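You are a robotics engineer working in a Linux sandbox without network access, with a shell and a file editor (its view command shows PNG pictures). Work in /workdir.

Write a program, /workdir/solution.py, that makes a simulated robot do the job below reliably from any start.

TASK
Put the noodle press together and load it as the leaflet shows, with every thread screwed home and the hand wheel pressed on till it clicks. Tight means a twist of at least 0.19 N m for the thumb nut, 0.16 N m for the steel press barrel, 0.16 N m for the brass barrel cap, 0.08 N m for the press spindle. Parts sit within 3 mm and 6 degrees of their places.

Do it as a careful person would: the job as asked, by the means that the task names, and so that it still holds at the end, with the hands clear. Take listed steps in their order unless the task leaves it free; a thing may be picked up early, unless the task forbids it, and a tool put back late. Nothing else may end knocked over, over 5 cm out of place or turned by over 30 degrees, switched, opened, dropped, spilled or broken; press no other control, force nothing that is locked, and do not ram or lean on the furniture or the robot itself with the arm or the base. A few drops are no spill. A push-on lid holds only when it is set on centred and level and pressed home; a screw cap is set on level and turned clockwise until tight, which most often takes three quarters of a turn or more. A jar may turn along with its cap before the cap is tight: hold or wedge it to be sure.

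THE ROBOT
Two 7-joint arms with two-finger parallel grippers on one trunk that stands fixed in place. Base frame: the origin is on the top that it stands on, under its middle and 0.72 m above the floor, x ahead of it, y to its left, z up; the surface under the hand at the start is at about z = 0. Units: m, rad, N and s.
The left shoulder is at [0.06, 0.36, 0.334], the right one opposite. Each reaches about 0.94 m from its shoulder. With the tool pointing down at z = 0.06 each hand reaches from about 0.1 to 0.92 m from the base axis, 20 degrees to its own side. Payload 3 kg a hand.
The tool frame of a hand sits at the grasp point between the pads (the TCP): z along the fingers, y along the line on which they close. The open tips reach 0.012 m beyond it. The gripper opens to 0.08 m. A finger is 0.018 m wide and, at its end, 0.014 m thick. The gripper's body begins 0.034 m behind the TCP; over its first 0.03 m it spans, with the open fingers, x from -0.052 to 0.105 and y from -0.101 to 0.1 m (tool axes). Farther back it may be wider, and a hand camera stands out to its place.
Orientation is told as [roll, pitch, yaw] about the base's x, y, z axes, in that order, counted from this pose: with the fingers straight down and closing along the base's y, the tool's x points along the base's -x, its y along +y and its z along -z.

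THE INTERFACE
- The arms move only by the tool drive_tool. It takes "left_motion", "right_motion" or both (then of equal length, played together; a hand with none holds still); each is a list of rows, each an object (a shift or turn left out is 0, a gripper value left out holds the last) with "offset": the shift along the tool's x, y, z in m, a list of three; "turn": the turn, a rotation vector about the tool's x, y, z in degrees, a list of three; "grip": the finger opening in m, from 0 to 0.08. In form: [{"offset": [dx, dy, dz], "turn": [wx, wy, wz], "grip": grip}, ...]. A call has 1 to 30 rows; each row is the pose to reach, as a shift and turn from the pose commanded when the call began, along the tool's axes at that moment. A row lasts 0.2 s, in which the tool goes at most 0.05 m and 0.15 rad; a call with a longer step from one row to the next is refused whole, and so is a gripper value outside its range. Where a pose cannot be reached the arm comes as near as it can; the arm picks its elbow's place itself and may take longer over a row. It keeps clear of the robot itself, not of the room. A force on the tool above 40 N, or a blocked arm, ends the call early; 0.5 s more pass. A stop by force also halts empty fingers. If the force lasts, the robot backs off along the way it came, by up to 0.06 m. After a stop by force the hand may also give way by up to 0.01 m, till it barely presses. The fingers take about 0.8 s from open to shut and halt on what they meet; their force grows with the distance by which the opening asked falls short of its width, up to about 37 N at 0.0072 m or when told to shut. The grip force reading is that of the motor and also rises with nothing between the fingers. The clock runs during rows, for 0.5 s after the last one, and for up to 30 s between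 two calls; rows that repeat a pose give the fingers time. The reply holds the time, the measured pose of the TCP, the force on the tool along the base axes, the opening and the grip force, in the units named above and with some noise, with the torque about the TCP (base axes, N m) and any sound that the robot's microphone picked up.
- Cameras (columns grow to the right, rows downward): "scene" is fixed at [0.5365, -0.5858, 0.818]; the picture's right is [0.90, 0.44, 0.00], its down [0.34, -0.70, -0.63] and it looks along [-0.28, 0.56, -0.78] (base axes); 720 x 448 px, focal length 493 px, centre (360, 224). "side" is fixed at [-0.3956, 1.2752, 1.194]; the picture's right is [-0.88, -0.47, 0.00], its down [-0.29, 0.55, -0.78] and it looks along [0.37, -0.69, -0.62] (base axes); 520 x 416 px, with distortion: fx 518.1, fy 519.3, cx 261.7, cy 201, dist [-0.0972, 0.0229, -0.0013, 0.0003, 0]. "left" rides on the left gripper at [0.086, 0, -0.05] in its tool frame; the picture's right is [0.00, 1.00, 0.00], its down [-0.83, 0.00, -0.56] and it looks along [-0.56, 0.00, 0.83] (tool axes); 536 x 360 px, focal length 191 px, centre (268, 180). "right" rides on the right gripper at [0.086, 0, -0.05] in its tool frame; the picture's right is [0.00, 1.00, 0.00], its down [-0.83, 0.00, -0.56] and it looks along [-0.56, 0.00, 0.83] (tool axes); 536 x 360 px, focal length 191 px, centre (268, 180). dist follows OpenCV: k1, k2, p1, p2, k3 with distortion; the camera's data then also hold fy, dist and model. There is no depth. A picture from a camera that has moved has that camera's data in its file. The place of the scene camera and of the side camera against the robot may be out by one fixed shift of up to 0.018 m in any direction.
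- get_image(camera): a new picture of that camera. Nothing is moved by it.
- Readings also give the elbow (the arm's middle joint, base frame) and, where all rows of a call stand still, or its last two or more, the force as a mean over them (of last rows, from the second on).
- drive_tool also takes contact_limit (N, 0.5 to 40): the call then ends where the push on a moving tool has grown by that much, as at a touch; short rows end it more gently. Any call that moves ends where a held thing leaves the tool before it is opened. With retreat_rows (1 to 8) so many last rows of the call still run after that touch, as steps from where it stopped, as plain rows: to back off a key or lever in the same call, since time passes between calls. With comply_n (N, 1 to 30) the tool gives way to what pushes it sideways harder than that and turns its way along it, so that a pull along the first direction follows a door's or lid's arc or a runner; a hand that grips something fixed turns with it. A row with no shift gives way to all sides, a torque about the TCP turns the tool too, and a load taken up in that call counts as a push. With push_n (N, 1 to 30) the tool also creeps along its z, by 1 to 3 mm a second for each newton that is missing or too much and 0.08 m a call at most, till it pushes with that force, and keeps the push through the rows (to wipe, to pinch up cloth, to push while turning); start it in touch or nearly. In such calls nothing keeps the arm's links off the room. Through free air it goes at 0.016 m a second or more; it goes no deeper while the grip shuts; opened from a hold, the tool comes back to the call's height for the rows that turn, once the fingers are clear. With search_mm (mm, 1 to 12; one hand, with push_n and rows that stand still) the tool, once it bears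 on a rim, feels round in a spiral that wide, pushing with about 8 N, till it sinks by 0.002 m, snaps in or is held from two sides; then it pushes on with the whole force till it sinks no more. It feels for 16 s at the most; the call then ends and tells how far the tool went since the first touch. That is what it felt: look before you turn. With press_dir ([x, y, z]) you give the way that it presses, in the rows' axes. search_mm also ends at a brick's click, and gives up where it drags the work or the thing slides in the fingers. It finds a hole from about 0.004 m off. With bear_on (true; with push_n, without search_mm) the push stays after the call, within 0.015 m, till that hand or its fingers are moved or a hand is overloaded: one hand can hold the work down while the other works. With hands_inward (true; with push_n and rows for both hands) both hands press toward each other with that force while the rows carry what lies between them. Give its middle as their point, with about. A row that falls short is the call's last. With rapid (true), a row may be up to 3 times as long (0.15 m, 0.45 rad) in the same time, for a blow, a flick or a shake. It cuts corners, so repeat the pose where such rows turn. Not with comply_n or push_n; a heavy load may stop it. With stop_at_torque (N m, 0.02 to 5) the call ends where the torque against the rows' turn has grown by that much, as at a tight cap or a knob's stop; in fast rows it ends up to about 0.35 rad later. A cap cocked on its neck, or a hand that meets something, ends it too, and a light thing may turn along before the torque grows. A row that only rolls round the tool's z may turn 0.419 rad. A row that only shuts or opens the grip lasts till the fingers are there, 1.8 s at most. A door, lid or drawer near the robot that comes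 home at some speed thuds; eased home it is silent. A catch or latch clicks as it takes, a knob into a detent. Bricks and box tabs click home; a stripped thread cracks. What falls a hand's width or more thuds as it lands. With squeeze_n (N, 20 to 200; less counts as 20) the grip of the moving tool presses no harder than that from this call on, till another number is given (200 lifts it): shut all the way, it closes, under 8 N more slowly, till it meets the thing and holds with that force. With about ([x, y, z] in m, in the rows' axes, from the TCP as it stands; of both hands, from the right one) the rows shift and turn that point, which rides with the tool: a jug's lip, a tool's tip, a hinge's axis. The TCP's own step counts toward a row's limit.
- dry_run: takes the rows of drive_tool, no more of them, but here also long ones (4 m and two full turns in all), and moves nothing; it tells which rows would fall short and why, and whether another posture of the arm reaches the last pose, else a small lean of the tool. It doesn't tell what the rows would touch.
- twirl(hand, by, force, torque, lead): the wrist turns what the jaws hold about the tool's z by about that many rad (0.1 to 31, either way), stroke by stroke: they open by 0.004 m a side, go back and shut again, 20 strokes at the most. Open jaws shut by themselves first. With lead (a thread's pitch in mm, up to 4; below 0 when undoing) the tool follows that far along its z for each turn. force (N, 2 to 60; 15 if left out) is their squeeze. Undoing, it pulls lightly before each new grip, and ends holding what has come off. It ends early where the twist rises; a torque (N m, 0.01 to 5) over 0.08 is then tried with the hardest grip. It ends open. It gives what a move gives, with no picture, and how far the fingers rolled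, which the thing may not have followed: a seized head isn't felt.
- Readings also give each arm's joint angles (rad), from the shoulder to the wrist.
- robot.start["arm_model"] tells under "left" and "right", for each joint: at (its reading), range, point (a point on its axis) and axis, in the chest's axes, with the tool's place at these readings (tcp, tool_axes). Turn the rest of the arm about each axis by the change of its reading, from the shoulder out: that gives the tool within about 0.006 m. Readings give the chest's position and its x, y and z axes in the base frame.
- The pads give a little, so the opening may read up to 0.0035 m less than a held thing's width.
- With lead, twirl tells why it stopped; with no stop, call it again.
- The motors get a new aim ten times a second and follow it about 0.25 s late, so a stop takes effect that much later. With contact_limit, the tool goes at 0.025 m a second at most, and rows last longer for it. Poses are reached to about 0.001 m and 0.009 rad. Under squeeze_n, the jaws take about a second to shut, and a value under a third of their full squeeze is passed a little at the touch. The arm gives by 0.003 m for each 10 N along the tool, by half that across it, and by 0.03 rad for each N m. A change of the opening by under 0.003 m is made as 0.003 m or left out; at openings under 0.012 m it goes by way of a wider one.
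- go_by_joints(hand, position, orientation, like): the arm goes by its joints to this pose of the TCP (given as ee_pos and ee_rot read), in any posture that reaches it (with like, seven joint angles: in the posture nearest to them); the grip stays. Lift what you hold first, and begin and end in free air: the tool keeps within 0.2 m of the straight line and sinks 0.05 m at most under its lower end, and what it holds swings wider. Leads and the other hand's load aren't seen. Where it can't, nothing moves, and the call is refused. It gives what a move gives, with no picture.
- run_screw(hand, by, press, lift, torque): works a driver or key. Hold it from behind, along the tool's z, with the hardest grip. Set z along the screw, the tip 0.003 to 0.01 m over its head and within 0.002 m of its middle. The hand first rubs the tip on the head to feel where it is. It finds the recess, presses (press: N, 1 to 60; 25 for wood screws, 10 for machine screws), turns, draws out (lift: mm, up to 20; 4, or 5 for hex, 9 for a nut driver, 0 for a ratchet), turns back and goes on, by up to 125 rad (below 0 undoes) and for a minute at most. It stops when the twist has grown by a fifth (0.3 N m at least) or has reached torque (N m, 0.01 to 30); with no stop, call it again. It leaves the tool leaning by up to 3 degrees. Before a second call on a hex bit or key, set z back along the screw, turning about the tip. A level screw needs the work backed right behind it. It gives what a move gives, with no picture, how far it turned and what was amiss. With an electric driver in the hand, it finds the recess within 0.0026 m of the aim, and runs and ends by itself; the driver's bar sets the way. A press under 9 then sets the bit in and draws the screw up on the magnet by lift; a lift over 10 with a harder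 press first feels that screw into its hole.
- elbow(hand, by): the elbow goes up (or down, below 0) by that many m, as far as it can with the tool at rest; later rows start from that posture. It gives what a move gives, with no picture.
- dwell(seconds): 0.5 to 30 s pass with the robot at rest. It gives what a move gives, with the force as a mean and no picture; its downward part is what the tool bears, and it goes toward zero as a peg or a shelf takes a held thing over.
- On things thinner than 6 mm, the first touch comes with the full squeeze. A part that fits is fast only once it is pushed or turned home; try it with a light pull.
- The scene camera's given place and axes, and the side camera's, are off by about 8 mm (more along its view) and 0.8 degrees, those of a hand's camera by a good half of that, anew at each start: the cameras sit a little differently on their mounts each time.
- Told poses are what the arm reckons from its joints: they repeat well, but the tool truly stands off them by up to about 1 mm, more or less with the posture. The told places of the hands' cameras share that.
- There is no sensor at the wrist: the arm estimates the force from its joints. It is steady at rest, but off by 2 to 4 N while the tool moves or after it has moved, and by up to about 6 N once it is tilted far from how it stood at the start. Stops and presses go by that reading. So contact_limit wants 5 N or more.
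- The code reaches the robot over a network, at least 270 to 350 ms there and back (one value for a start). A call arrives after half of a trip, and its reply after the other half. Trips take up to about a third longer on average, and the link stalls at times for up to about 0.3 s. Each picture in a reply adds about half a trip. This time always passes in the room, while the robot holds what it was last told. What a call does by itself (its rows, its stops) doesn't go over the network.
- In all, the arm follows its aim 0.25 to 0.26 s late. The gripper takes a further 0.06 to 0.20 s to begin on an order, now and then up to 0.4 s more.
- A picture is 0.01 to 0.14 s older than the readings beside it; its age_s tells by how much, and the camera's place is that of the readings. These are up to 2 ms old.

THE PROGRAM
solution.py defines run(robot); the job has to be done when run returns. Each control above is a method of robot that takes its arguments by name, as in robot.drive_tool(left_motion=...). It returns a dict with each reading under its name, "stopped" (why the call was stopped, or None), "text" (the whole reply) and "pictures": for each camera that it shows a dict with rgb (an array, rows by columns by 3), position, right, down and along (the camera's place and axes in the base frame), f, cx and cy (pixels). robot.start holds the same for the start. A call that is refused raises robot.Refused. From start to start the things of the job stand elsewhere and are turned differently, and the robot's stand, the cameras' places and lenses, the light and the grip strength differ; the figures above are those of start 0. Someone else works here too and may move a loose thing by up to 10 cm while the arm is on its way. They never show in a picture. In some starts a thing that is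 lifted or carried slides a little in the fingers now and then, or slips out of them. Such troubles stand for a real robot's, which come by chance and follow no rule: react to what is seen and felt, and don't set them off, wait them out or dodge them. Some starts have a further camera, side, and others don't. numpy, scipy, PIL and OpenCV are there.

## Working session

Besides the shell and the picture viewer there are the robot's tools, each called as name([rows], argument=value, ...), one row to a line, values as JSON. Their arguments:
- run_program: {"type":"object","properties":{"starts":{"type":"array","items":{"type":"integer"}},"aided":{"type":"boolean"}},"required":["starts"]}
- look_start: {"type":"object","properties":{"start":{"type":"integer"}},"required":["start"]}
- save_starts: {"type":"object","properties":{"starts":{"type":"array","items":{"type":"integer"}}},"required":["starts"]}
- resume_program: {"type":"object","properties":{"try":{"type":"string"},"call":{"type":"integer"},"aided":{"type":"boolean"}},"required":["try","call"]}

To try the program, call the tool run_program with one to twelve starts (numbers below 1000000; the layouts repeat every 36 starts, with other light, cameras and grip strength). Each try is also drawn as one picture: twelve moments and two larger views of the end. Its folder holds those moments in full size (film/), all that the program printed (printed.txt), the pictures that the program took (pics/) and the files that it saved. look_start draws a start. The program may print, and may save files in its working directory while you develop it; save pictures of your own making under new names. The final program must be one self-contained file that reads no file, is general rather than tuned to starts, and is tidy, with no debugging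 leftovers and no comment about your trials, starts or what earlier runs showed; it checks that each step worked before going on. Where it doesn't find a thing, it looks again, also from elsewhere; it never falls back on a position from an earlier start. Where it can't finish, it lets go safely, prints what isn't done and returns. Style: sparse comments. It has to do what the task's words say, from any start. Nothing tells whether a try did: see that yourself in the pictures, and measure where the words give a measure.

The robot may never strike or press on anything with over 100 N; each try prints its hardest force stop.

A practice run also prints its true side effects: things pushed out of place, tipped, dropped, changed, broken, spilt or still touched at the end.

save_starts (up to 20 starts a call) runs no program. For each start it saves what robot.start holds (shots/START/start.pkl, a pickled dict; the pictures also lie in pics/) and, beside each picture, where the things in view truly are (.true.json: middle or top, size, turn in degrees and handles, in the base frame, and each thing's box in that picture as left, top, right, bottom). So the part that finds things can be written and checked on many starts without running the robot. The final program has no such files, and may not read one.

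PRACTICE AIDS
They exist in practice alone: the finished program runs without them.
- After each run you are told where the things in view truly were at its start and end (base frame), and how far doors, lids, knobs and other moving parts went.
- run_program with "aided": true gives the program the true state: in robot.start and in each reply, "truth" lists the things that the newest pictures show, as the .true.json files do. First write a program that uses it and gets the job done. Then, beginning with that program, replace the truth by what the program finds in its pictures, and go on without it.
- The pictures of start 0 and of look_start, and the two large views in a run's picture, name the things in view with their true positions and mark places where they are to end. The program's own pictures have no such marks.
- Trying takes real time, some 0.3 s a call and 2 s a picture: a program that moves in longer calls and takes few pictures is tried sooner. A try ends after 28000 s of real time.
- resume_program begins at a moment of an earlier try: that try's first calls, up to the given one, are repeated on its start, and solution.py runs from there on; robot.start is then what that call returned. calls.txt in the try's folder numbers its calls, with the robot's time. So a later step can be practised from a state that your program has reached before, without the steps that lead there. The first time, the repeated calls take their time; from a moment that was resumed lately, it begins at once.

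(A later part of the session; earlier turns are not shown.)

```bash
cd /workdir && cat dev/vision.py dev/shapes.py
```

```text
class Lathe:
    """A turned solid from its outline of (radius, height) in mm; a single pair is only a drawn circle."""

    def __init__(self, *outline, at=(0, 0), smooth=()):
        self.outline, self.at = np.array(outline, float) / 1000, np.r_[at, 0] / 1000
        radius, height = self.outline.T
        self.low = self.at + [-radius.max(), -radius.max(), height.min()]
        self.high = self.at + [radius.max(), radius.max(), height.max()]
        self.section = np.zeros((int(np.ptp(height) / 2e-4) + 3, int(radius.max() / 2e-4) + 3), np.uint8)
        cv2.fillPoly(self.section, [np.round((self.outline - [0, height.min()]) / 2e-4 + [0, 1]).astype(np.int32)], 1)
        self.section = cv2.erode(self.section, np.ones((3, 3), np.uint8)) > 0
        points, tangents = [], []
        for i, (r, z) in enumerate(self.outline):
            if r > 0 and i not in smooth:
                a = np.linspace(0, 2 * np.pi, 4 * int(3 + r / 0.0019), endpoint=False)
                points.append(np.c_[r * np.cos(a), r * np.sin(a), 0 * a + z] + self.at)
                tangents.append(np.c_[-np.sin(a), np.cos(a), 0 * a])
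        self.creases = np.vstack(points), np.vstack(tangents)
        a = np.arange(16) * np.pi / 8
        self.skin = self.at + np.array([[r * np.cos(b), r * np.sin(b), z] for b in a
                                        for r, z in (self.outline + np.roll(self.outline, 1, 0)) / 2])

    def inside(self, points):
        row = np.round((points[..., 2] - self.low[2]) / 2e-4 + 1).astype(int)
        column = np.round(np.hypot(points[..., 0] - self.at[0], points[..., 1] - self.at[1]) / 2e-4).astype(int)
        return self.section[row.clip(0, len(self.section) - 1), column.clip(0, self.section.shape[1] - 1)]

    def edges(self, eye):
        out, eye = [self.creases], eye - self.at
        for (r0, z0), (r1, z1) in zip(self.outline, self.outline[1:]):
            if z1 - z0 > 0.0025 and r0 > 0:
                cosine = (r0 + (r1 - r0) / (z1 - z0) * (eye[2] - z0)) / max(np.hypot(eye[0], eye[1]), 1e-6)
                for a in np.arctan2(eye[1], eye[0]) + np.arccos(cosine) * np.array([-1, 1]) if abs(cosine) < 1 else ():
                    out.append(stroke(self.at + [r0 * np.cos(a), r0 * np.sin(a), z0],
                                      self.at + [r1 * np.cos(a), r1 * np.sin(a), z1]))
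        return [np.vstack(x) for x in zip(*out)]


class Block:
    """A box in mm from its half widths and heights, with a square hole of some half width from above."""

    def __init__(self, half, bottom, top, at=(0, 0), hole=0.0):
        self.at, self.hole = np.r_[at, 0] / 1000, hole / 1000
        self.low = self.at + np.r_[-half[0], -half[1], bottom] / 1000
        self.high = self.at + np.r_[half[0], half[1], top] / 1000
        lines = []
        for size in [half] + [(hole, hole)] * bool(hole):
            corners = np.array([[1, 1, 0], [-1, 1, 0], [-1, -1, 0], [1, -1, 0]]) * np.r_[size, 0] / 1000 + self.at
            for a, b in zip(corners, np.roll(corners, 1, 0)):
                lines.append(stroke(a + self.high[2] * UP, b + self.high[2] * UP))
                if size is half:
                    lines.append(stroke(a + self.low[2] * UP, b + self.low[2] * UP))
                    lines.append(stroke(a + self.low[2] * UP, a + self.high[2] * UP))
        self.creases = [np.vstack(x) for x in zip(*lines)]
        self.skin = 0.8 * self.creases[0][::4] * [1, 1, 0] + 0.2 * self.at + self.high[2] * UP

    def inside(self, points):
        within = ((points > self.low + 2e-4) & (points < self.high - 2e-4)).all(-1)
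        return within & (abs(points - self.at)[..., :2].max(-1) > self.hole + 2e-4) if self.hole else within

    def edges(self, eye):
        return self.creases


class Ramp:
    """A sheet in mm that rises along x from its front edge."""

    def __init__(self, half, depth, top):
        self.low, self.high = np.array([0, -half, 0]) / 1000, np.array([depth, half, top]) / 1000
        corners = np.array([[0, -half, 0], [0, half, 0], [depth, half, top], [depth, -half, top]]) / 1000
        self.creases = [np.vstack(x) for x in zip(*map(stroke, corners, np.roll(corners, 1, 0)))]
        self.skin = 0.98 * self.creases[0][::8] + 0.02 * corners.mean(0)

    def inside(self, points):
        return points[..., 2] < points[..., 0] * self.high[2] / self.high[0] - 5e-4

    def edges(self, eye):
        return self.creases


def stroke(a, b):
    count = int(np.linalg.norm(b - a) / 0.00243) + 1
    return a + (b - a) * (np.arange(count)[:, None] + 0.5) / count, np.tile(unit(b - a), (count, 1))


class Thing:
    """A shape at a pose; `free` holds the shifts and turns that a fit may give it, each as large as is likely."""

    def __init__(self, name, p, R=np.eye(3), shape=None):
        self.name, self.shape = name, shape or SHAPES[name]
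        self.p, self.R, self.sure = np.array(p, float), np.array(R, float), True
        self.free = ON_TABLE if name in ANGULAR or self.lying else ON_TABLE[:2]

    yaw = property(lambda self: np.arctan2(self.R[1, 0], self.R[0, 0]))
    axis = property(lambda self: self.R[:, 2])
    tilt = property(lambda self: np.arccos(np.clip(self.R[2, 2], -1, 1)))
    lying = property(lambda self: abs(self.R[2, 2]) < 0.85)
    middle = property(lambda self: self.at((self.shape[0].low + self.shape[0].high) / 2))

    def at(self, local):
        return self.p + np.asarray(local, float) @ self.R.T

    def cloud(self):
        return self.at(np.vstack([solid.creases[0] for solid in self.shape]))

    def blocks(self):
        if self.name == 'leaflet':
            slope = unit(self.R @ np.cross(self.shape[0].high * [1, 0, 1], [0, 1, 0]))
            stand = np.vstack([self.cloud(), self.at([[0.235, -0.21, 0], [0.235, 0.21, 0]])])
            return [prism(stand, self.yaw, np.r_[slope, slope @ self.p]) + [0, 0, 0, 0.006]]
        return [prism(self.at(solid.creases[0]), self.yaw) for solid in self.shape]

    def covers(self, other):
        return np.linalg.norm(self.middle - other.middle) < 0.3 and clearance(self.blocks(), other.middle[None], 0) < 0.002

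    def moved(self, twist):
        self.p = self.p + twist[:3]
        self.R = Rotation.from_rotvec(twist[3:]).as_matrix() @ self.R

    def hides(self, points, eye):
        points, eye = (points - self.p) @ self.R, (eye - self.p) @ self.R
        length = np.linalg.norm(eye - points, axis=1)
        rays = (eye - points) / length[:, None] + 1e-12
        hidden = np.zeros(len(points), bool)
        for solid in self.shape:
            a, b = (solid.low - points) / rays, (solid.high - points) / rays
            enter, leave = np.minimum(a, b).max(1).clip(3e-4), np.minimum(np.maximum(a, b).min(1), length)
            hit = np.flatnonzero((leave > enter) & ~hidden)
            steps = np.linspace(enter[hit], leave[hit], 40, axis=1)
            hidden[hit] = solid.inside(points[hit, None] + steps[..., None] * rays[hit, None]).any(1)
        return hidden

    def visible(self, eye, others=(), framed=None):
        edges = [solid.edges((eye - self.p) @ self.R) for solid in self.shape]
        points, tangents = (np.vstack(x) for x in zip(*edges))
        points, tangents = self.at(points), tangents @ self.R.T
        keep = framed(points) if framed else np.ones(len(points), bool)
        for thing in (self, *others):
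            keep[keep] = ~thing.hides(points[keep], eye)
        return points[keep], tangents[keep]

    def colours(self, view, others=()):
        """The logarithms of the colours that a view shows on the thing, against those of the table."""
        points = self.at(np.vstack([solid.skin for solid in self.shape]))
        points = points[view.shows(points)]
        for thing in (self, *view.fingers, *others):
            points = points[~thing.hides(points, view.eye)]
        pixels = np.round(view.project(points)).astype(int)
        return np.log((view.rgb[pixels[:, 1], pixels[:, 0]] + 10.0) / (view.lens.grey + 10))

    def outline(self, view, others=()):
        """Points on the edges that a view can see, with the edges' normals in the picture."""
        points, tangents = self.visible(view.eye, (*view.fingers, *others), view.shows)
        along = view.project(points + 1e-4 * tangents) - view.project(points)
        length = np.linalg.norm(along, axis=1)
        keep = length > 0.3e-4 * view.f / np.linalg.norm(points - view.eye, axis=1)
        return points[keep], (along[:, ::-1] * [-1, 1])[keep] / length[keep, None]


class Lens:
    """How a camera truly sits against its told place: a shift and a turn along the picture's axes."""

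    def __init__(self):
        self.error, self.grey, self.tuned = np.zeros(6), np.ones(3), False


class View:
    def __init__(self, picture, lens, mount=None, opening=0.08):
        self.rgb, self.lens = picture['rgb'], lens
        self.f, self.centre = picture['f'], np.array([picture['cx'], picture['cy']]) - 0.5
        self.told = np.array(picture['position'])
        self.told_axes = picture_axes(picture)
        self.fingers = ()
        if mount is not None:
            self.R = self.told_axes @ mount[1].T
            self.p = self.told - self.R @ mount[0]
            self.fingers = (Thing('fingers', self.p, self.R, finger_shape(opening * 1000)),)
        self.soft = cv2.GaussianBlur(np.sqrt(self.rgb.astype(np.float32) + 12), (0, 0), 0.7)
        gx, gy = (cv2.Sobel(self.soft, cv2.CV_32F, *order, scale=1 / 8) for order in ((1, 0), (0, 1)))
        power = (gx * gx + gy * gy).sum(2)
        self.noise = max(float(np.sqrt(np.percentile(power, 30))), 0.015)
        scale = cv2.dilate(power, np.ones((3, 3), np.uint8)) + (3 * self.noise + 0.03) ** 2
        grain = np.dstack([(gx * gx - gy * gy).sum(2) / scale, 2 * (gx * gy).sum(2) / scale])
        self.grain = cv2.GaussianBlur(grain, (0, 0), 0.5)

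    eye = property(lambda self: self.told + self.told_axes @ self.lens.error[:3])
    axes = property(lambda self: self.told_axes @ Rotation.from_rotvec(self.lens.error[3:]).as_matrix())

    def project(self, points):
        local = (points - self.eye) @ self.axes
        return self.centre + self.f * local[..., :2] / local[..., 2:].clip(1e-3)

    def shows(self, points, border=4):
        pixels = self.project(points)
        return ((pixels > border) & (pixels < np.array(self.rgb.shape[1::-1]) - 1 - border)).all(-1)

    def rays(self, pixels):
        rays = np.concatenate([(pixels - self.centre) / self.f, np.ones_like(pixels[..., :1])], -1) @ self.axes.T
        return rays / np.linalg.norm(rays, axis=-1, keepdims=True)

    def sharpness(self, z):
        """For each pixel, how finely it shows a level plane; 0 on the fingers and at the picture's rim."""
        rows, columns = self.rgb.shape[:2]
        rays = self.rays(np.dstack(np.meshgrid(np.arange(3.5, columns, 8), np.arange(3.5, rows, 8))))
        fine = rays[..., 2].clip(None, 0) ** 4 * (0.3 / max(self.eye[2] - z, 0.1)) ** 2 / (rays @ self.axes[:, 2])
        fine = cv2.resize(fine.astype(np.float32), (columns, rows))
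        for hand in self.fingers:
            for solid in hand.shape:
                cv2.fillConvexPoly(fine, cv2.convexHull(self.project(hand.at(solid.creases[0])).astype(np.int32)), 0)
        return cv2.erode(fine, np.ones((7, 7), np.uint8), borderValue=0)

    def plain(self):
        """1 where the picture shows bare table: no edges and the table's colour."""
        red, green, blue = cv2.split(np.log(self.soft ** 2 / (self.lens.grey + 12).astype(np.float32)))
        smooth = cv2.blur(cv2.magnitude(*cv2.split(self.grain)), (3, 3)) < 0.3
        return (smooth & (abs(red - green) < 0.12) & (abs(green - blue) < 0.15) & (green > -0.65)).astype(np.float32)

    def pixel_size(self, point):
        return (point - self.eye) @ self.axes[:, 2] / self.f

    def lens_levers(self, points, lever):
        return -np.c_[lever @ self.told_axes, np.cross(points - self.eye, lever) @ self.axes]

    def offsets(self, points, normals, reach):
        """How far along each normal the picture's nearest clear edge lies, and how clear it is."""
        steps = np.arange(-reach - 1.5, reach + 1.6, 0.5)
        pixels = self.project(points)[:, None] + steps[:, None] * normals[:, None]
        aside = (normals[:, ::-1] * [1, -1])[:, None]
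        profile = sum(sample(self.soft, pixels + k * aside) for k in (-0.8, 0, 0.8)) / 3
        slope = np.linalg.norm(profile[:, 2:] - profile[:, :-2], axis=2)
        before, here, after, steps = slope[:, :-2], slope[:, 1:-1], slope[:, 2:], steps[2:-2]
        clear = here ** 2 / (here ** 2 + (3 * self.noise + 0.05) ** 2)
        worth = ((here >= before) & (here > after)) * clear * here ** 0.3 * np.exp(-0.7 * (steps / reach) ** 2)
        rows, best = np.arange(len(points)), worth.argmax(1)
        a, b, c = before[rows, best], here[rows, best], after[rows, best]
        offset = steps[best] + 0.25 * ((a - c) / np.minimum(a - 2 * b + c, -1e-6)).clip(-1, 1)
        return offset, clear[rows, best] * (worth[rows, best] > 0)


def sample(image, pixels):
    pixels = np.asarray(pixels, np.float32)
    flat = pixels.reshape(len(pixels), -1, 2)
    values = cv2.remap(image, flat, None, cv2.INTER_LINEAR, borderMode=cv2.BORDER_REPLICATE)
    return values.reshape(pixels.shape[:-1] + image.shape[2:])


def finger_shape(opening):
    return [Block((24, 102), -60, -34)] + [
        Block((11, half), low, high, at=(0, s * (opening / 2 + middle))) for s in (-1, 1)
        for half, middle, low, high in ((8, 7, -10, 13.5), (10, 14, -24, -10), (14, 15, -45, -24))]


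def pulls(thing, view, others, reach):
    """For each edge point: its pull in pixels, its weight, and how the picture moves along the normal with it."""
    points, normals = thing.outline(view, others)
    if len(points) < 8:
        return None
    offset, weight = view.offsets(points, normals, reach)
    local = (points - view.eye) @ view.axes
    lever = np.c_[normals, -(normals * local[:, :2]).sum(1) / local[:, 2]] * view.f / local[:, 2:]
    return points, offset, weight, lever @ view.axes.T


def adjust(things, views, others=(), reaches=(3, 2, 1.5, 1.5), lenses=()):
    """Draws the things' edges onto those of the pictures, moving the things and the given lenses."""
    sizes = [len(thing.free) for thing in things] + [6] * len(lenses)
    slots = [slice(end - size, end) for size, end in zip(sizes, np.cumsum(sizes))]
    total = np.zeros(sum(sizes))
    for slot, lens in zip(slots[len(things):], lenses):
        total[slot] = lens.error / LENS_SPREAD
    for reach in reaches:
        rows, wanted, weights = [], [], []
        for view in views:
            for thing, slot in zip(things, slots):
                found = pulls(thing, view, [x for x in others if x is not thing], reach)
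                if found is None:
                    continue
                points, offset, weight, lever = found
                row = np.zeros((len(points), len(total)))
                row[:, slot] = np.c_[lever, np.cross(points - thing.p, lever)] @ thing.free.T
                if view.lens in lenses:
                    row[:, slots[len(things) + lenses.index(view.lens)]] = view.lens_levers(points, lever) * LENS_SPREAD
                rows.append(row), wanted.append(offset), weights.append(weight)
        if not rows:
            return
        rows, wanted, weights = np.vstack(rows), np.concatenate(wanted), np.concatenate(weights)
        step = np.zeros(len(total))
        for _ in range(6):
            weighted = rows.T * weights / (1 + ((rows @ step - wanted) / (0.3 * reach)) ** 2)
            step = np.linalg.solve(weighted @ rows + np.eye(len(total)), weighted @ wanted - total)
        total += step
        for thing, slot in zip(things, slots):
            thing.moved(step[slot] @ thing.free)
        for slot, lens in zip(slots[len(things):], lenses):
            lens.error = total[slot] * LENS_SPREAD


def agreement(thing, views, others=(), shifts=np.zeros((1, 3)), most=400):
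    """How well the pictures' edges run along the thing's, for each of some shifts of it: about 0 to 0.8."""
    total, count = np.zeros(len(shifts)), 0
    for view in views:
        points, normals = thing.outline(view, others)
        if len(points) < 8:
            continue
        keep = np.linspace(0, len(points) - 1, min(most, len(points))).astype(int)
        points, (nx, ny) = points[keep], normals[keep].T
        grain = sample(view.grain, view.project(points[:, None] + shifts))
        weight = len(normals) / view.pixel_size(thing.p)
        total += weight * np.einsum('nsk,nk->s', grain, np.c_[nx * nx - ny * ny, 2 * nx * ny]) / len(points)
        count += weight
    return total / max(count, 1e-9)


def grid(first, second, radius, step):
    a = np.arange(-int(radius / step), int(radius / step) + 1) * step
    u, v = (x.ravel() for x in np.meshgrid(a, a))
    keep = np.hypot(u, v) <= radius
    return u[keep, None] * first + v[keep, None] * second


def search(thing, views, radius, turns=(0.0,), others=()):
    """Slides and turns a thing over the table to where it fits best; gives the agreement there."""
    step = max(1.2 * min(view.pixel_size(thing.p) for view in views), radius / 25)
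    shifts = grid(*np.eye(3)[:2], radius, step)
    R, best = thing.R, (-1.0, 0, thing.R)
    for angle in turns:
        thing.R = turn(2, angle) @ R
        score = agreement(thing, views, others, shifts, 120)
        if score.max() > best[0]:
            best = score.max(), shifts[score.argmax()], thing.R
    thing.p, thing.R = thing.p + best[1], best[2]
    adjust([thing], views, others)
    return agreement(thing, views, others)[0]


ON_TABLE = np.array([[0.01, 0, 0, 0, 0, 0], [0, 0.01, 0, 0, 0, 0], [0, 0, 0, 0, 0, 0.2]])
LENS_SPREAD = np.array([0.004, 0.004, 0.005, 0.007, 0.007, 0.007])
ANGULAR = ('base', 'bridge', 'rack', 'leg', 'leaflet')
SPAN = 0.068
SHAPES = {
    'base': [Block((83, 50.5), 0, 10), Lathe((34.3, 10), (38.2, 10), (38.2, 13.2), (34.3, 13.2)),
             *(Block((11.3, 11.3), 10, 30, at=(x, 0), hole=7.3) for x in (-68, 68))],
    'leaflet': [Ramp(210, 172, 243)],
    'rack': [Block((75, 24), 0, 5), *(Block((13.8, 13.8), 5, 22, at=(x, 0), hole=9.1) for x in (-50, 0, 50))],
    'dish': [Lathe((0, 0), (33, 0), (44, 16), (44, 22), (41, 22), (41, 16.3), (30.6, 4.3), (0, 4.3))],
    'leg': [Block((7, 7), 0, 63), Lathe((0, 63), (4, 63), (4, 85.5), (0, 85.5))],
    'bridge': [Lathe((18, 0), (32, 0), (32, 9), (25.5, 9), (25.5, 19.5), (22.7, 19.5), (22.7, 9), (18, 9)),
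               *(Block((27, 13), 0, 9, at=(x, 0)) for x in (-56, 56)), *(Lathe((4.4, 9), at=(x, 0)) for x in (-68, 68))],
    'nut': [Lathe((4.1, 0), (8, 0), (8, 5), (13.15, 5), (13.15, 15), (4.1, 15))],
    'die': [Lathe((0, 0), (22, 0), (22, 7.5), (0, 7.5))],
    'ring': [Lathe((18.6, 0), (22, 0), (22, 7.5), (18.6, 7.5))],
    'barrel': [Lathe((18.5, 0), (29, 0), (29, 17.3), (22.6, 17.3), (22.6, 64), (19.9, 64), (18.5, 62.2), smooth=(0,))],
    'dough': [Lathe((0, 0), (15, 0), (16.8, 2.5), (16.8, 31.3), (14.7, 34), (0, 34), smooth=(1, 3))],
    'piston': [Lathe((0, 0), (18, 0), (18, 11.2), (7.9, 11.2), (7.9, 21.8), (0, 21.8))],
    'cap': [Lathe((6.3, 0), (27, 0), (27, 15.6), (11.9, 15.6), (11.9, 26), (7.1, 26), (6.3, 24.4), smooth=(0,))],
    'spindle': [Lathe((0, 0), (5.7, 0), (5.7, 36.3), (12.1, 36.3), (12.1, 47.8), (3.6, 47.8), (3.6, 59), (0, 59), smooth=(2, 5))],
    'wheel': [Lathe((0, 0), (26.3, 0), (26.3, 14.5), (8.2, 17), (0, 17))],
}
# How well a thing's edges usually show, and its colour against the table: log red/green, green/blue and brightness.
LOOKS = {'base': (0.38, 0, 0.01, 0.05), 'leaflet': (0.45, 0.04, 0.05, 0.17), 'rack': (0.35, 0.22, 0.28, -0.35),
         'dish': (0.5, -0.31, 0.48, -0.31), 'leg': (0.35, 0, 0, 0), 'bridge': (0.45, -0.29, -0.22, -0.35),
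         'nut': (0.55, 0.23, 0.69, -0.28), 'die': (0.66, 0.22, 0.69, -0.23), 'ring': (0.6, 0.82, 0.12, -0.55),
         'barrel': (0.4, 0, 0, -0.16), 'dough': (0.46, 0.035, 0.07, 0.4), 'piston': (0.46, 0.24, 0.32, -0.19),
         'cap': (0.53, 0.24, 0.77, -0.36), 'spindle': (0.27, 0, 0, -0.24), 'wheel': (0.5, 0.01, 0.19, -0.67)}
TURNS = {'leaflet': np.radians(np.arange(-10, 11)), 'base': np.arange(60) * np.pi / 60, 'rack': np.arange(60) * np.pi / 60,
         'bridge': np.arange(48) * np.pi / 48}
# The tilts in degrees at which a part comes to rest, other than upright.
LIES = {'leg': (90,), 'nut': (90, 180), 'barrel': (98, 180), 'dough': (90,), 'piston': (90, 134, 180), 'cap': (90, 180),
        'spindle': (80, 97), 'wheel': (90, 180)}


def resting(name, point, tilt=0, yaw=0.0):
    """A thing that rests at some tilt with its middle over a point."""
    thing = Thing(name, [0, 0, 0], turn(2, yaw) @ turn(1, np.radians(tilt)))
    thing.p = point - np.r_[thing.middle[:2], thing.cloud()[:, 2].min()] if tilt else np.array(point, float)
    return thing
```

```bash
cd /workdir && cat dev/find.py
```

```text
def features(view):
    spots, marks = cv2.SIFT_create(1200, contrastThreshold=0.025).detectAndCompute(view.rgb.mean(2).astype(np.uint8), None)
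    if len(spots) < 2:
        return np.zeros((2, 2)), np.zeros((2, 128))
    return np.array([spot.pt for spot in spots]) - 0.25, np.sqrt(marks / marks.sum(1, keepdims=True))


def meeting(a, b, here, there):
    """By how many pixels the rays of two views miss each other, and how far from the nearer camera that is."""
    first, second, base = a.rays(here), b.rays(there), b.eye - a.eye
    normal = np.cross(first, second)
    square = (normal ** 2).sum(1) + 1e-9
    depths = [(np.cross(base, ray) * normal).sum(1) / square for ray in (second, first)]
    return a.f * (normal @ base) / np.sqrt(square) / np.hypot(*depths), np.minimum(*depths)


def calibrate(views, lenses):
    """Finds how the cameras sit, from the spots that several views share."""
    pairs = []
    for (a, (here, first)), (b, (there, second)) in combinations([(view, features(view)) for view in views], 2):
        unlike = 1 - first @ second.T
        best, two = unlike.argmin(1), np.sort(unlike, 1)[:, :2]
        keep = (unlike.argmin(0)[best] == np.arange(len(best))) & (two[:, 0] < 0.65 * two[:, 1])
        here, there = here[keep], there[best[keep]]
        miss, depth = meeting(a, b, here, there)
        keep = (abs(miss) < 20) & (depth > 0.12) & (np.linalg.norm(here - there, axis=1) > 3)
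        pairs.append((a, b, here[keep], there[keep]))

    def misses(errors):
        for lens, error in zip(lenses, errors.reshape(-1, 6)):
            lens.error = error * LENS_SPREAD
        return np.concatenate([meeting(*pair)[0] for pair in pairs])

    errors = np.zeros(6 * len(lenses))
    for scale in (8, 4, 2, 1, 0.6, 0.6):
        miss, step = misses(errors), 0 * errors
        slope = np.stack([misses(errors + 1e-3 * e) - miss for e in np.eye(len(errors))], 1) / 1e-3
        for _ in range(5):
            weighted = slope.T / (scale ** 2 + (miss + slope @ step) ** 2)
            step = -np.linalg.solve(weighted @ slope + np.eye(len(errors)), weighted @ miss + errors)
        errors += step
    misses(errors)


class Chart:
    """What several views show of a part of the table, on a grid."""
    CELL, SLICE, BORDER = 0.002, 0.0037, 110

    def __init__(self, views, low, high):
        self.views, self.low = views, np.array(low[:2], float)
        self.shape = tuple(int(n) for n in (np.array(high[:2]) - self.low) / self.CELL)
        self.fields = {}
        self.weights = [view.sharpness(0.01) for view in views]

    def flat(self, view, image, z):
        """A view's image as it would lie on the level plane at some height."""
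        plane = np.array([[0, self.CELL, self.low[0]], [self.CELL, 0, self.low[1]], [0, 0, z]]) - np.outer(view.eye, [0, 0, 1])
        camera = np.array([[view.f, 0, view.centre[0]], [0, view.f, view.centre[1]], [0, 0, 1]])
        return cv2.warpPerspective(image, camera @ view.axes.T @ plane, self.shape[::-1],
                                   flags=cv2.INTER_LINEAR | cv2.WARP_INVERSE_MAP)

    def field(self, level):
        """The edges that the views agree on at one height: cosine and sine of their doubled angles, in 127ths."""
        if level not in self.fields:
            total, weights = np.zeros(self.shape, np.complex64), np.full(self.shape, 0.3, np.float32)
            for view, weight in zip(self.views, self.weights):
                soft, weight, clear = (self.flat(view, x, level * self.SLICE) for x in (view.soft, weight, cv2.magnitude(*cv2.split(view.grain))))
                gy, gx = (cv2.Sobel(soft, cv2.CV_32F, *order) for order in ((1, 0), (0, 1)))
                way = cv2.transform(gx * gx - gy * gy, np.ones((1, 3))) + 2j * cv2.transform(gx * gy, np.ones((1, 3)))
                total += way * (weight * clear / (abs(way) + 1e-6))
                weights += weight
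            self.fields[level] = [np.pad((127 * cv2.GaussianBlur(x / weights, (0, 0), 0.6)).round().astype(np.int8), self.BORDER)
                                  for x in (total.real, total.imag)]
        return self.fields[level]

    def votes(self, thing, turns, stride):
        """How well a thing fits at each place of the grid, and at which of some turns."""
        points, tangents = [], []
        for a in np.arange(6) * np.pi / 3:
            p, t = thing.visible(thing.p + [0.12 * np.cos(a), 0.12 * np.sin(a), 0.3])
            keep = (abs(t[:, 2]) < 0.8) & (p[:, 2] < (0.03 if thing.name == 'leaflet' else 0.07))
            points.append(p[keep] - thing.p * [1, 1, 0]), tangents.append(t[keep])
        picked = np.random.default_rng(0).permutation(sum(map(len, points)))[:140]
        points, tangents = np.vstack(points)[picked], np.vstack(tangents)[picked]
        best = which = np.full(np.zeros(self.shape)[::stride, ::stride].shape, -127.0 * len(points), np.float32)
        for angle in turns:
            cells = np.round(points @ turn(2, angle).T / [self.CELL, self.CELL, self.SLICE]).astype(int)
            double = (2 * (np.arctan2(tangents[:, 1], tangents[:, 0]) + angle) + np.pi).astype(np.float32)
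            score = np.zeros_like(best)
            for (i, j, level), *factors in zip(cells + [self.BORDER, self.BORDER, 0], np.cos(double), np.sin(double)):
                for field, factor in zip(self.field(level), factors):
                    score += np.multiply(field[i:i + self.shape[0]:stride, j:j + self.shape[1]:stride], factor, dtype=np.float32)
            which, best = np.where(score > best, angle, which), np.maximum(score, best)
        return best / (127 * len(points)), which

    def candidates(self, thing):
        """Likely poses of a thing that rests like this one, the best first."""
        turns = TURNS.get(thing.name, np.arange(36) * np.pi / 18 if thing.lying else [0.0])
        stride = 2 if thing.name in TURNS else 1
        score, angle = self.votes(thing, turns, stride)
        window = np.ones((15, 101) if thing.name == 'leaflet' else (12 // stride + 1,) * 2, np.uint8)
        peaks = np.argwhere((score == cv2.dilate(score, window)) & (score > 0.06))
        for i, j in sorted(peaks, key=lambda peak: -score[tuple(peak)]):
            p = np.r_[self.low + self.CELL * stride * np.array([i, j]), thing.p[2]]
            yield Thing(thing.name, p, turn(2, angle[i, j]) @ thing.R)

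    def find(self, name, known, tilts=(0,), count=1, near=None, floor=0.0, least=0.5):
        """The things of a kind that show best, apart from known ones; those far from a given point count for less."""
        def far(thing):
            return 0 if near is None else max(np.linalg.norm(thing.p - near) - 0.45, 0)

        found = []
        for tilt in tilts:
            model, rough = resting(name, floor * UP, tilt), []
            fresh = (x for x in self.candidates(model) if far(x) < 0.2 and not any(other.covers(x) for other in known))
            for thing in islice(fresh, 60 if model.lying else 10):
                views = self.views if name == 'leaflet' else facing(thing, self.views, 5)
                others = [x for x in known if np.linalg.norm(x.middle - thing.p) < 0.1 + 0.25 * (x.name == 'leaflet')]
                if name == 'leaflet':
                    slides = np.arange(-0.25, 0.25, 0.002)[:, None] * thing.R[:, 1]
                    thing.p += slides[agreement(thing, views, (), slides, 100).argmax()]
                if views:
                    rough.append((likeness(thing, views, others) - 2 * far(thing), thing, views, others))
            for _, thing, views, others in sorted(rough, key=lambda x: -x[0])[:count + (11 if model.lying else 5)]:
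                search(thing, views, 0.009 if model.lying else 0.004, np.arange(-4, 5) * 0.06 if model.lying else (0,), others)
                thing.score = likeness(thing, views, others) - 2 * far(thing)
                found.append(thing)
        out = []
        for thing in sorted(found, key=lambda x: -x.score):
            if thing.score > least and not any(other.covers(thing) for other in out):
                out.append(thing)
        return out[:count]

    def clutter(self, known):
        """Blocks round whatever else stands on the table: the space through which no view shows bare table."""
        plain = [cv2.erode(view.plain(), np.ones((2, 2))) * (weight > 0) for view, weight in zip(self.views, self.weights)]
        standing, blocks = np.ones(self.shape, np.uint8), []
        for thing in known:
            outline = cv2.convexHull(((thing.cloud()[:, 1::-1] - self.low[::-1]) / self.CELL).astype(np.int32))
            cv2.polylines(cv2.fillConvexPoly(standing, outline, 0), [outline], True, 0, 13)
        for levels, top in (((0.005, 0.012), 0.035), ((0.022, 0.032, 0.042), 0.1)):
            for z in levels:
                standing &= sum(self.flat(view, mask, z) for view, mask in zip(self.views, plain)) < 0.9
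            standing = cv2.morphologyEx(standing, cv2.MORPH_OPEN, np.ones((3, 3), np.uint8))
            for i, j in np.ndindex(*(n // 30 + 1 for n in self.shape)):
                cells = np.argwhere(standing[30 * i:30 * i + 30, 30 * j:30 * j + 30]) + [30 * i, 30 * j]
                if len(cells):
                    blocks.append(prism(np.c_[self.low + self.CELL * cells, np.full(len(cells), top)]))
        return blocks


def facing(thing, views, count):
    """The nearest views that have a thing's middle in sight."""
    middle = thing.middle[None]
    views = [view for view in views if view.shows(middle, 12)[0] and not view.fingers[0].hides(middle, view.eye)[0]]
    return sorted(views, key=lambda view: np.linalg.norm(view.eye - middle))[:count]


def likeness(thing, views, others=()):
    """How well edges and colour match a thing at its pose: about 1 where it is, under a half where it is not."""
    colours = np.vstack([thing.colours(view, others) for view in views])
    if len(colours) < 5:
        return 0.0
    usual, *tint = LOOKS[thing.name]
    red, green, blue = np.median(colours, 0)
    spread = 0.3 * np.abs(tint) + [0.07, 0.1, 0.8 if thing.p[2] > 0.03 else 0.35]
    off = ([red - green, green - blue, (red + green + blue) / 3] - np.array(tint)) / spread
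    return agreement(thing, views, others)[0] / usual * np.exp(-0.15 * (off ** 2).sum())


def racked(rack, views):
    """Legs for the sockets of the rack, those that show best first."""
    legs = [Thing('leg', rack.at([x, 0, 0.005]), rack.R) for x in (-0.05, 0, 0.05)]
    for leg in legs:
        leg.score = min(agreement(leg, facing(leg, views, 6), [rack])[0] / 0.23, 1)
    return sorted(legs, key=lambda leg: -leg.score)


def perched(like, heights, views, others):
    """The best pose near that of a thing, for one that may be tipped and rest on others at about one of some heights."""
    views, guesses = facing(like, views, 4), []
    shifts = np.vstack([grid(*np.eye(3)[:2], 0.036, 0.002) + z * UP for z in (-0.003, 0, 0.003)])
    tips = [np.eye(3)] + [lean(turn(2, way)[0], angle) for angle in (0.15, 0.3, 0.45) for way in np.arange(8) * np.pi / 4]
    spins = np.arange(-3, 4) * 0.08 if like.name == 'bridge' else (0,)
    for z, tip, spin in product(heights, tips[:9] if len(spins) > 1 else tips, spins):
        thing = Thing(like.name, like.p + z * UP, tip @ turn(2, spin) @ like.R)
        scores = agreement(thing, views, others, shifts, 60)
        thing.p, thing.score = thing.p + shifts[scores.argmax()], scores.max()
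        guesses.append(thing)
    guesses = sorted(guesses, key=lambda x: -x.score)[:10] if views else []
    for thing in guesses:
        thing.free = np.diag([0.003, 0.003, 0.003, 0.08, 0.08, 0.08 * (thing.name in ANGULAR)])
        adjust([thing], views, others)
        thing.score = likeness(thing, views, others)
    return sorted(guesses, key=lambda x: -x.score)[:1]
```

```bash
cd /workdir && cat dev/bench.py
```

```text
CIRCLE = np.arange(24) * np.pi / 12
TABLE = (-0.08, -0.95), (0.7, 0.95)
FLOOR = block([0, 0, 1, 0])
FIXTURES = [prism([[-0.112, -0.03, 0.1], [-0.112, 0.03, 0], [0.052, -0.03, 0], [0.052, 0.03, 0]]),
            prism([[x, y, 0.055] for x in (-0.055, 0.035) for y in (-0.045, 0.045)])]
UNSEEN = [block([0, 0, 1, 0.11]), block([0, 0, 1, 0.25], [-0.819, 0, 0.574, -0.342]), block([-1, 0, 0, -0.78])]
SURVEY = ((-0.9, 0.36, 0.24, 0, 0.45), (-0.1, 0.36, 0.24, 0, 0.45), (0.7, 0.36, 0.24, 0, 0.45), (1.3, 0.36, 0.24, 0, 0.45),
          (1.1, 0.42, 0.24, 3, 0), (0.6, 0.46, 0.26, 3, 0), (-0.2, 0.42, 0.26, 3, 0), (-0.9, 0.42, 0.24, 1.5, 0.2))


class Bench:
    """The robot and what it knows of the table."""

    def __init__(self, robot):
        self.robot, self.last, self.sounds = robot, robot.start, ''
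        self.arms = [Arm(self, side) for side in ('left', 'right')]
        self.room, self.things, self.active, self.surveys = UNSEEN, [], None, 0
        self.aim, self.shunned = None, []

    def call(self, name, **arguments):
        try:
            self.last = getattr(self.robot, name)(**arguments)
        except self.robot.Refused as refusal:
            raise Setback(f'{name} was refused: {refusal}') from None
        self.sounds += ''.join(line for line in self.last['text'].split('\n') if line.startswith('heard'))
        return self.last

    def ask(self, name, **arguments):
        return getattr(self.robot, name)(**arguments)['text']

    def picture(self, arm):
        return self.robot.get_image(camera=arm.side)['pictures'][arm.side]

    def look(self, arm):
        return View(self.picture(arm), arm.lens, arm.mount, arm.opening)

    def named(self, name):
        return next(thing for thing in self.things if thing.name == name)

    def around(self, thing):
        return [x for x in self.things if x is not thing and np.linalg.norm(x.middle - thing.middle) < 0.15 + 0.2 * (x.name == 'leaflet')]

    def blocks(self, *skipped):
        skipped += tuple(arm.held for arm in self.arms)
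        return np.array(self.room + [b for thing in self.things if thing not in skipped for b in thing.blocks()])

    def park(self, arm):
        if np.linalg.norm(arm.p - arm.poses(PARKED)[0][0]) > 0.02 and not arm.travel(PARKED, [*self.blocks(), FLOOR]):
            raise Setback(f'the {arm.side} arm has no way to its rest')
        if abs(arm.q - PARKED).max() > 1 and not arm.held:
            with suppress(Setback):
                self.call('go_by_joints', hand=arm.side, position=list(arm.reading('ee_pos')),
                          orientation=list(arm.reading('ee_rot')), like=list(PARKED))

    def rank(self, arm, options, blocks, opening, graze=0.0):
        """(cost, posture, poses) for those lists of poses that the arm can go through with the hand clear, or all but at the last."""
        balls, out = hand_balls(opening), []
        for poses in options:
            p, R = (np.array(x) for x in zip(*poses))
            gaps = np.minimum(hand_gap(p, R, blocks, balls), 4 * hand_gap(p, R, [FLOOR], balls[balls[:, 2] < -0.03]) - 0.01)
            q, cost = arm.posture(poses, blocks) if gaps[0] > 0.0005 and gaps[-1] > 0.0005 - graze else (None, None)
            if q is not None:
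                cost += 3 * max(0, 1 - gaps.min() / 0.02) ** 2 + 3000 * max(0, 0.0005 - gaps[-1]) + arm.failures
                cost += sum(hand is arm and np.linalg.norm(at - p[-1]) < 0.02 and angle_between(axes, R[-1]) < 0.4
                            for hand, at, axes in self.shunned)
                out.append((cost, q, poses))
        return sorted(out, key=lambda option: option[0])

    def choose(self, options, blocks, opening):
        """The arm that suits some options best, with its ranking of them."""
        ranked = {arm: self.rank(arm, options, blocks, opening) for arm in self.arms}
        return min(ranked.items(), key=lambda x: (x[1][0][0] if x[1] else np.inf) + 2 * (x[0] is not self.active))

    def go(self, arm, ranked, grip=None, needed=True):
        """Takes the hand to the first pose of the best option that proves to be in reach; gives that option's poses."""
        if ranked:
            self.park(arm.twin)
            self.active = arm
            if abs(arm.q[2]) > 1.8 and not arm.held:
                self.park(arm)
        for _, q, poses in sorted(ranked, key=lambda option: option[0] + 0.15 * abs(option[1] - arm.q).max())[:8]:
            self.aim = arm, *poses[-1]
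            if arm.travel(q, [*self.blocks(), FLOOR], poses[1:], grip):
                return poses
        if needed:
            arm.failures += 2
            raise Setback(f'the {arm.side} arm found no way')

    def sight(self, arm, rolls=1):
        """Views from where the hand is, and from there with the hand rolled round its own axis."""
        p, R, q = arm.p, arm.R, arm.q
        arm.line(rest=1)
        views, sides, balls = [self.look(arm)], set(), np.vstack([hand_balls(arm.opening), arm.load])
        for angle in (1.6, -1.6, 1.1, -1.1, 0.7, -0.7):
            Q = q + np.linspace(0, -arm.outward * angle, 9)[:, None] * np.eye(7)[6]
            if len(sides) < rolls and (angle > 0) not in sides and arm.low[6] + 0.2 < Q[-1, 6] < arm.high[6] - 0.2 \
                    and arm.gaps(Q, [], arm.twin.q)[0].min() > 0.015 and hand_gap(*arm.poses(Q), [*self.blocks(), FLOOR], balls).min() > 0.008:
                sides.add(angle > 0)
                arm.roll(angle)
                views.append(self.look(arm))
                arm.roll(-angle)
        if sides:
            arm.move(p, R)
        return views

    def survey(self):
        """Views of the whole table from both hands, from other places each time."""
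        room, self.room, views = self.room, UNSEEN, []
        try:
            for arm in self.arms:
                self.park(arm.twin)
                shots, self.active = [], arm
                for swing, radius, z, roll, tilt in SURVEY:
                    way = -arm.outward * swing + 0.3 * np.sin(2 * self.surveys)
                    pose = arm.shoulder * [1, 1, 0] + [radius * np.cos(way), radius * np.sin(way), z], down(way - arm.outward * roll) @ turn(1, tilt)
                    q, _ = arm.posture([pose], self.blocks())
                    if q is not None and arm.travel(q, self.blocks(), grip=0.08):
                        arm.line(rest=1)
                        shots.append((self.picture(arm), arm.p, arm.R))
                if arm.mount is None:
                    arm.mount, arm.shift, arm.skew = mounting(shots)
                    arm.lens.grey = np.median([shot[0]['rgb'][:240:8, ::8] for shot in shots], axis=(0, 1, 2))
                views += [View(shot[0], arm.lens, arm.mount) for shot in shots]
        finally:
            self.room, self.surveys = room, self.surveys + 1
        return views

    def overlook(self, point):
        """Views of the table round a point, from four sides."""
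        views = []
        for way in np.arange(4) * np.pi / 2:
            options = [[(point * [1, 1, 0] + turn(2, way + aside) @ [-reach, 0, z], down(way + aside) @ turn(1, tilt))]
                       for aside in (-0.5, 0, 0.5) for z in (0.24, 0.27) for reach, tilt in ((0.03, 0), (0.1, 0), (0.12, 0.45), (0.2, 0.45))]
            if self.go(self.active, self.rank(self.active, options, self.blocks(), 0.08), 0.08, False):
                views += self.sight(self.active, 0)
        return views

    def peer(self, point):
        """Views of a point from close by."""
        for distance, tilt in ((0.08, 0), (0.1, 0.5), (0.15, 0), (0.15, 0.7)):
            hands = [down(yaw) @ turn(1, tilt) for yaw in CIRCLE[::2]]
            if self.go(*self.choose([[(point - distance * R[:, 2], R)] for R in hands], self.blocks(), 0.08), 0.08, False):
                return self.sight(self.active, 2)
        return []

    def explore(self):
        """Finds the base plate, the leaflets, the parts and the room that other things take up."""
        for arm in self.arms:
            arm.line(np.r_[min(arm.p[0], 0.58) if arm.p[2] > 0.29 else arm.p[0], arm.p[1], max(arm.p[2], 0.37)])
        for arm in sorted(self.arms, key=lambda arm: -arm.outward * arm.p[1]):
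            self.park(arm)
        views, lenses = self.survey(), [arm.lens for arm in self.arms]
        calibrate(views, lenses)
        chart = Chart(views, *TABLE)
        things = chart.find('base', [])
        if not things:
            raise Setback('the base plate was not found')
        base = things[0]
        leaflets = [x for x in chart.find('leaflet', things, count=6, least=0.55) if 0.27 < x.p[0] < 0.6]
        things += leaflets
        for name in ('rack', 'bridge', 'dish', 'ring', 'cap', 'die', 'nut', 'wheel', 'piston', 'dough', 'barrel', 'spindle'):
            things += chart.find(name, things, LIES[name] if name == 'spindle' else (0,), 1 + (name == 'nut'), base.p)
            if name in ('dish', 'barrel'):
                adjust([x for x in things if x.name != 'leaflet'], views, lenses=lenses)
        things += [leg for rack in things if rack.name == 'rack' for leg in racked(rack, views)[:2]]
        chart = Chart(views, (-0.08, base.p[1] - 0.62), (0.7, base.p[1] + 0.62))
        beyond = [block([0, 0, 1, 0.11], [0, -side, 0, -0.62 - side * base.p[1]]) for side in (-1, 1)]
        wall = block([-1, 0, 0, -max([x.p[0] for x in leaflets] + [0.43]) - 0.235])
        self.things, self.room = things, FIXTURES + beyond + [wall] + chart.clutter(things)

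    def tune(self, arm):
        """Measures the camera's place on the hand more finely, from close above the base plate or a large part."""
        for target in [x for x in self.things if x.name in ('base', 'bridge', 'dish', 'cap') and not arm.lens.tuned]:
            options = [[(target.p + z * UP, down(yaw)) for z in (0.15, 0.075)] for yaw in CIRCLE]
            ranked = [(cost + abs(q[6] + 0.8), q, poses) for cost, q, poses in self.rank(arm, options, self.blocks(), 0.08) if cost < 4]
            views = []
            for pose in self.go(arm, ranked, 0.08, False) or ():
                arm.move(*pose)
                views += self.sight(arm, 2)
            if views:
                near = [x for x in self.things if x.name not in ('leaflet', 'leg', 'spindle') and np.linalg.norm(x.p - target.p) < 0.3]
                adjust(near, views, [x for x in self.things if x.name in ('leaflet', 'leg', 'barrel')], (4, 3, 2, 1.5, 1.5), [arm.lens])
                arm.lens.tuned = True
                return

    def refit(self, thing, views, radius=0.004, tips=False):
        """Corrects a thing's pose from views of it; gives its likeness there."""
        others, turning = self.around(thing), thing.lying or thing.name in ANGULAR
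        if radius:
            thing.free = ON_TABLE if turning else ON_TABLE[:2]
            turns = np.arange(-8, 9) * 0.05 if radius > 0.01 else np.arange(-3, 4) * 0.03
            search(thing, views, radius, turns if turning else (0,), others)
        free = [np.r_[0.003 * axis, 0, 0, 0] for axis in np.eye(3)[:2]] + [np.r_[0, 0, 0.001 * (len(views) > 1) + 1e-5, 0, 0, 0]]
        free += [np.r_[0, 0, 0, 0.05 * UP]] * bool(turning)
        if thing.lying:
            free += [np.r_[0, 0, 0, 0.03 * unit(np.cross(thing.axis, UP))]]
        elif tips:
            free += [np.r_[0, 0, 0, 0.02 * axis] for axis in np.eye(3)[:2]]
        thing.free = np.array(free)
        adjust([thing], views, others)
        return likeness(thing, views, others)
```

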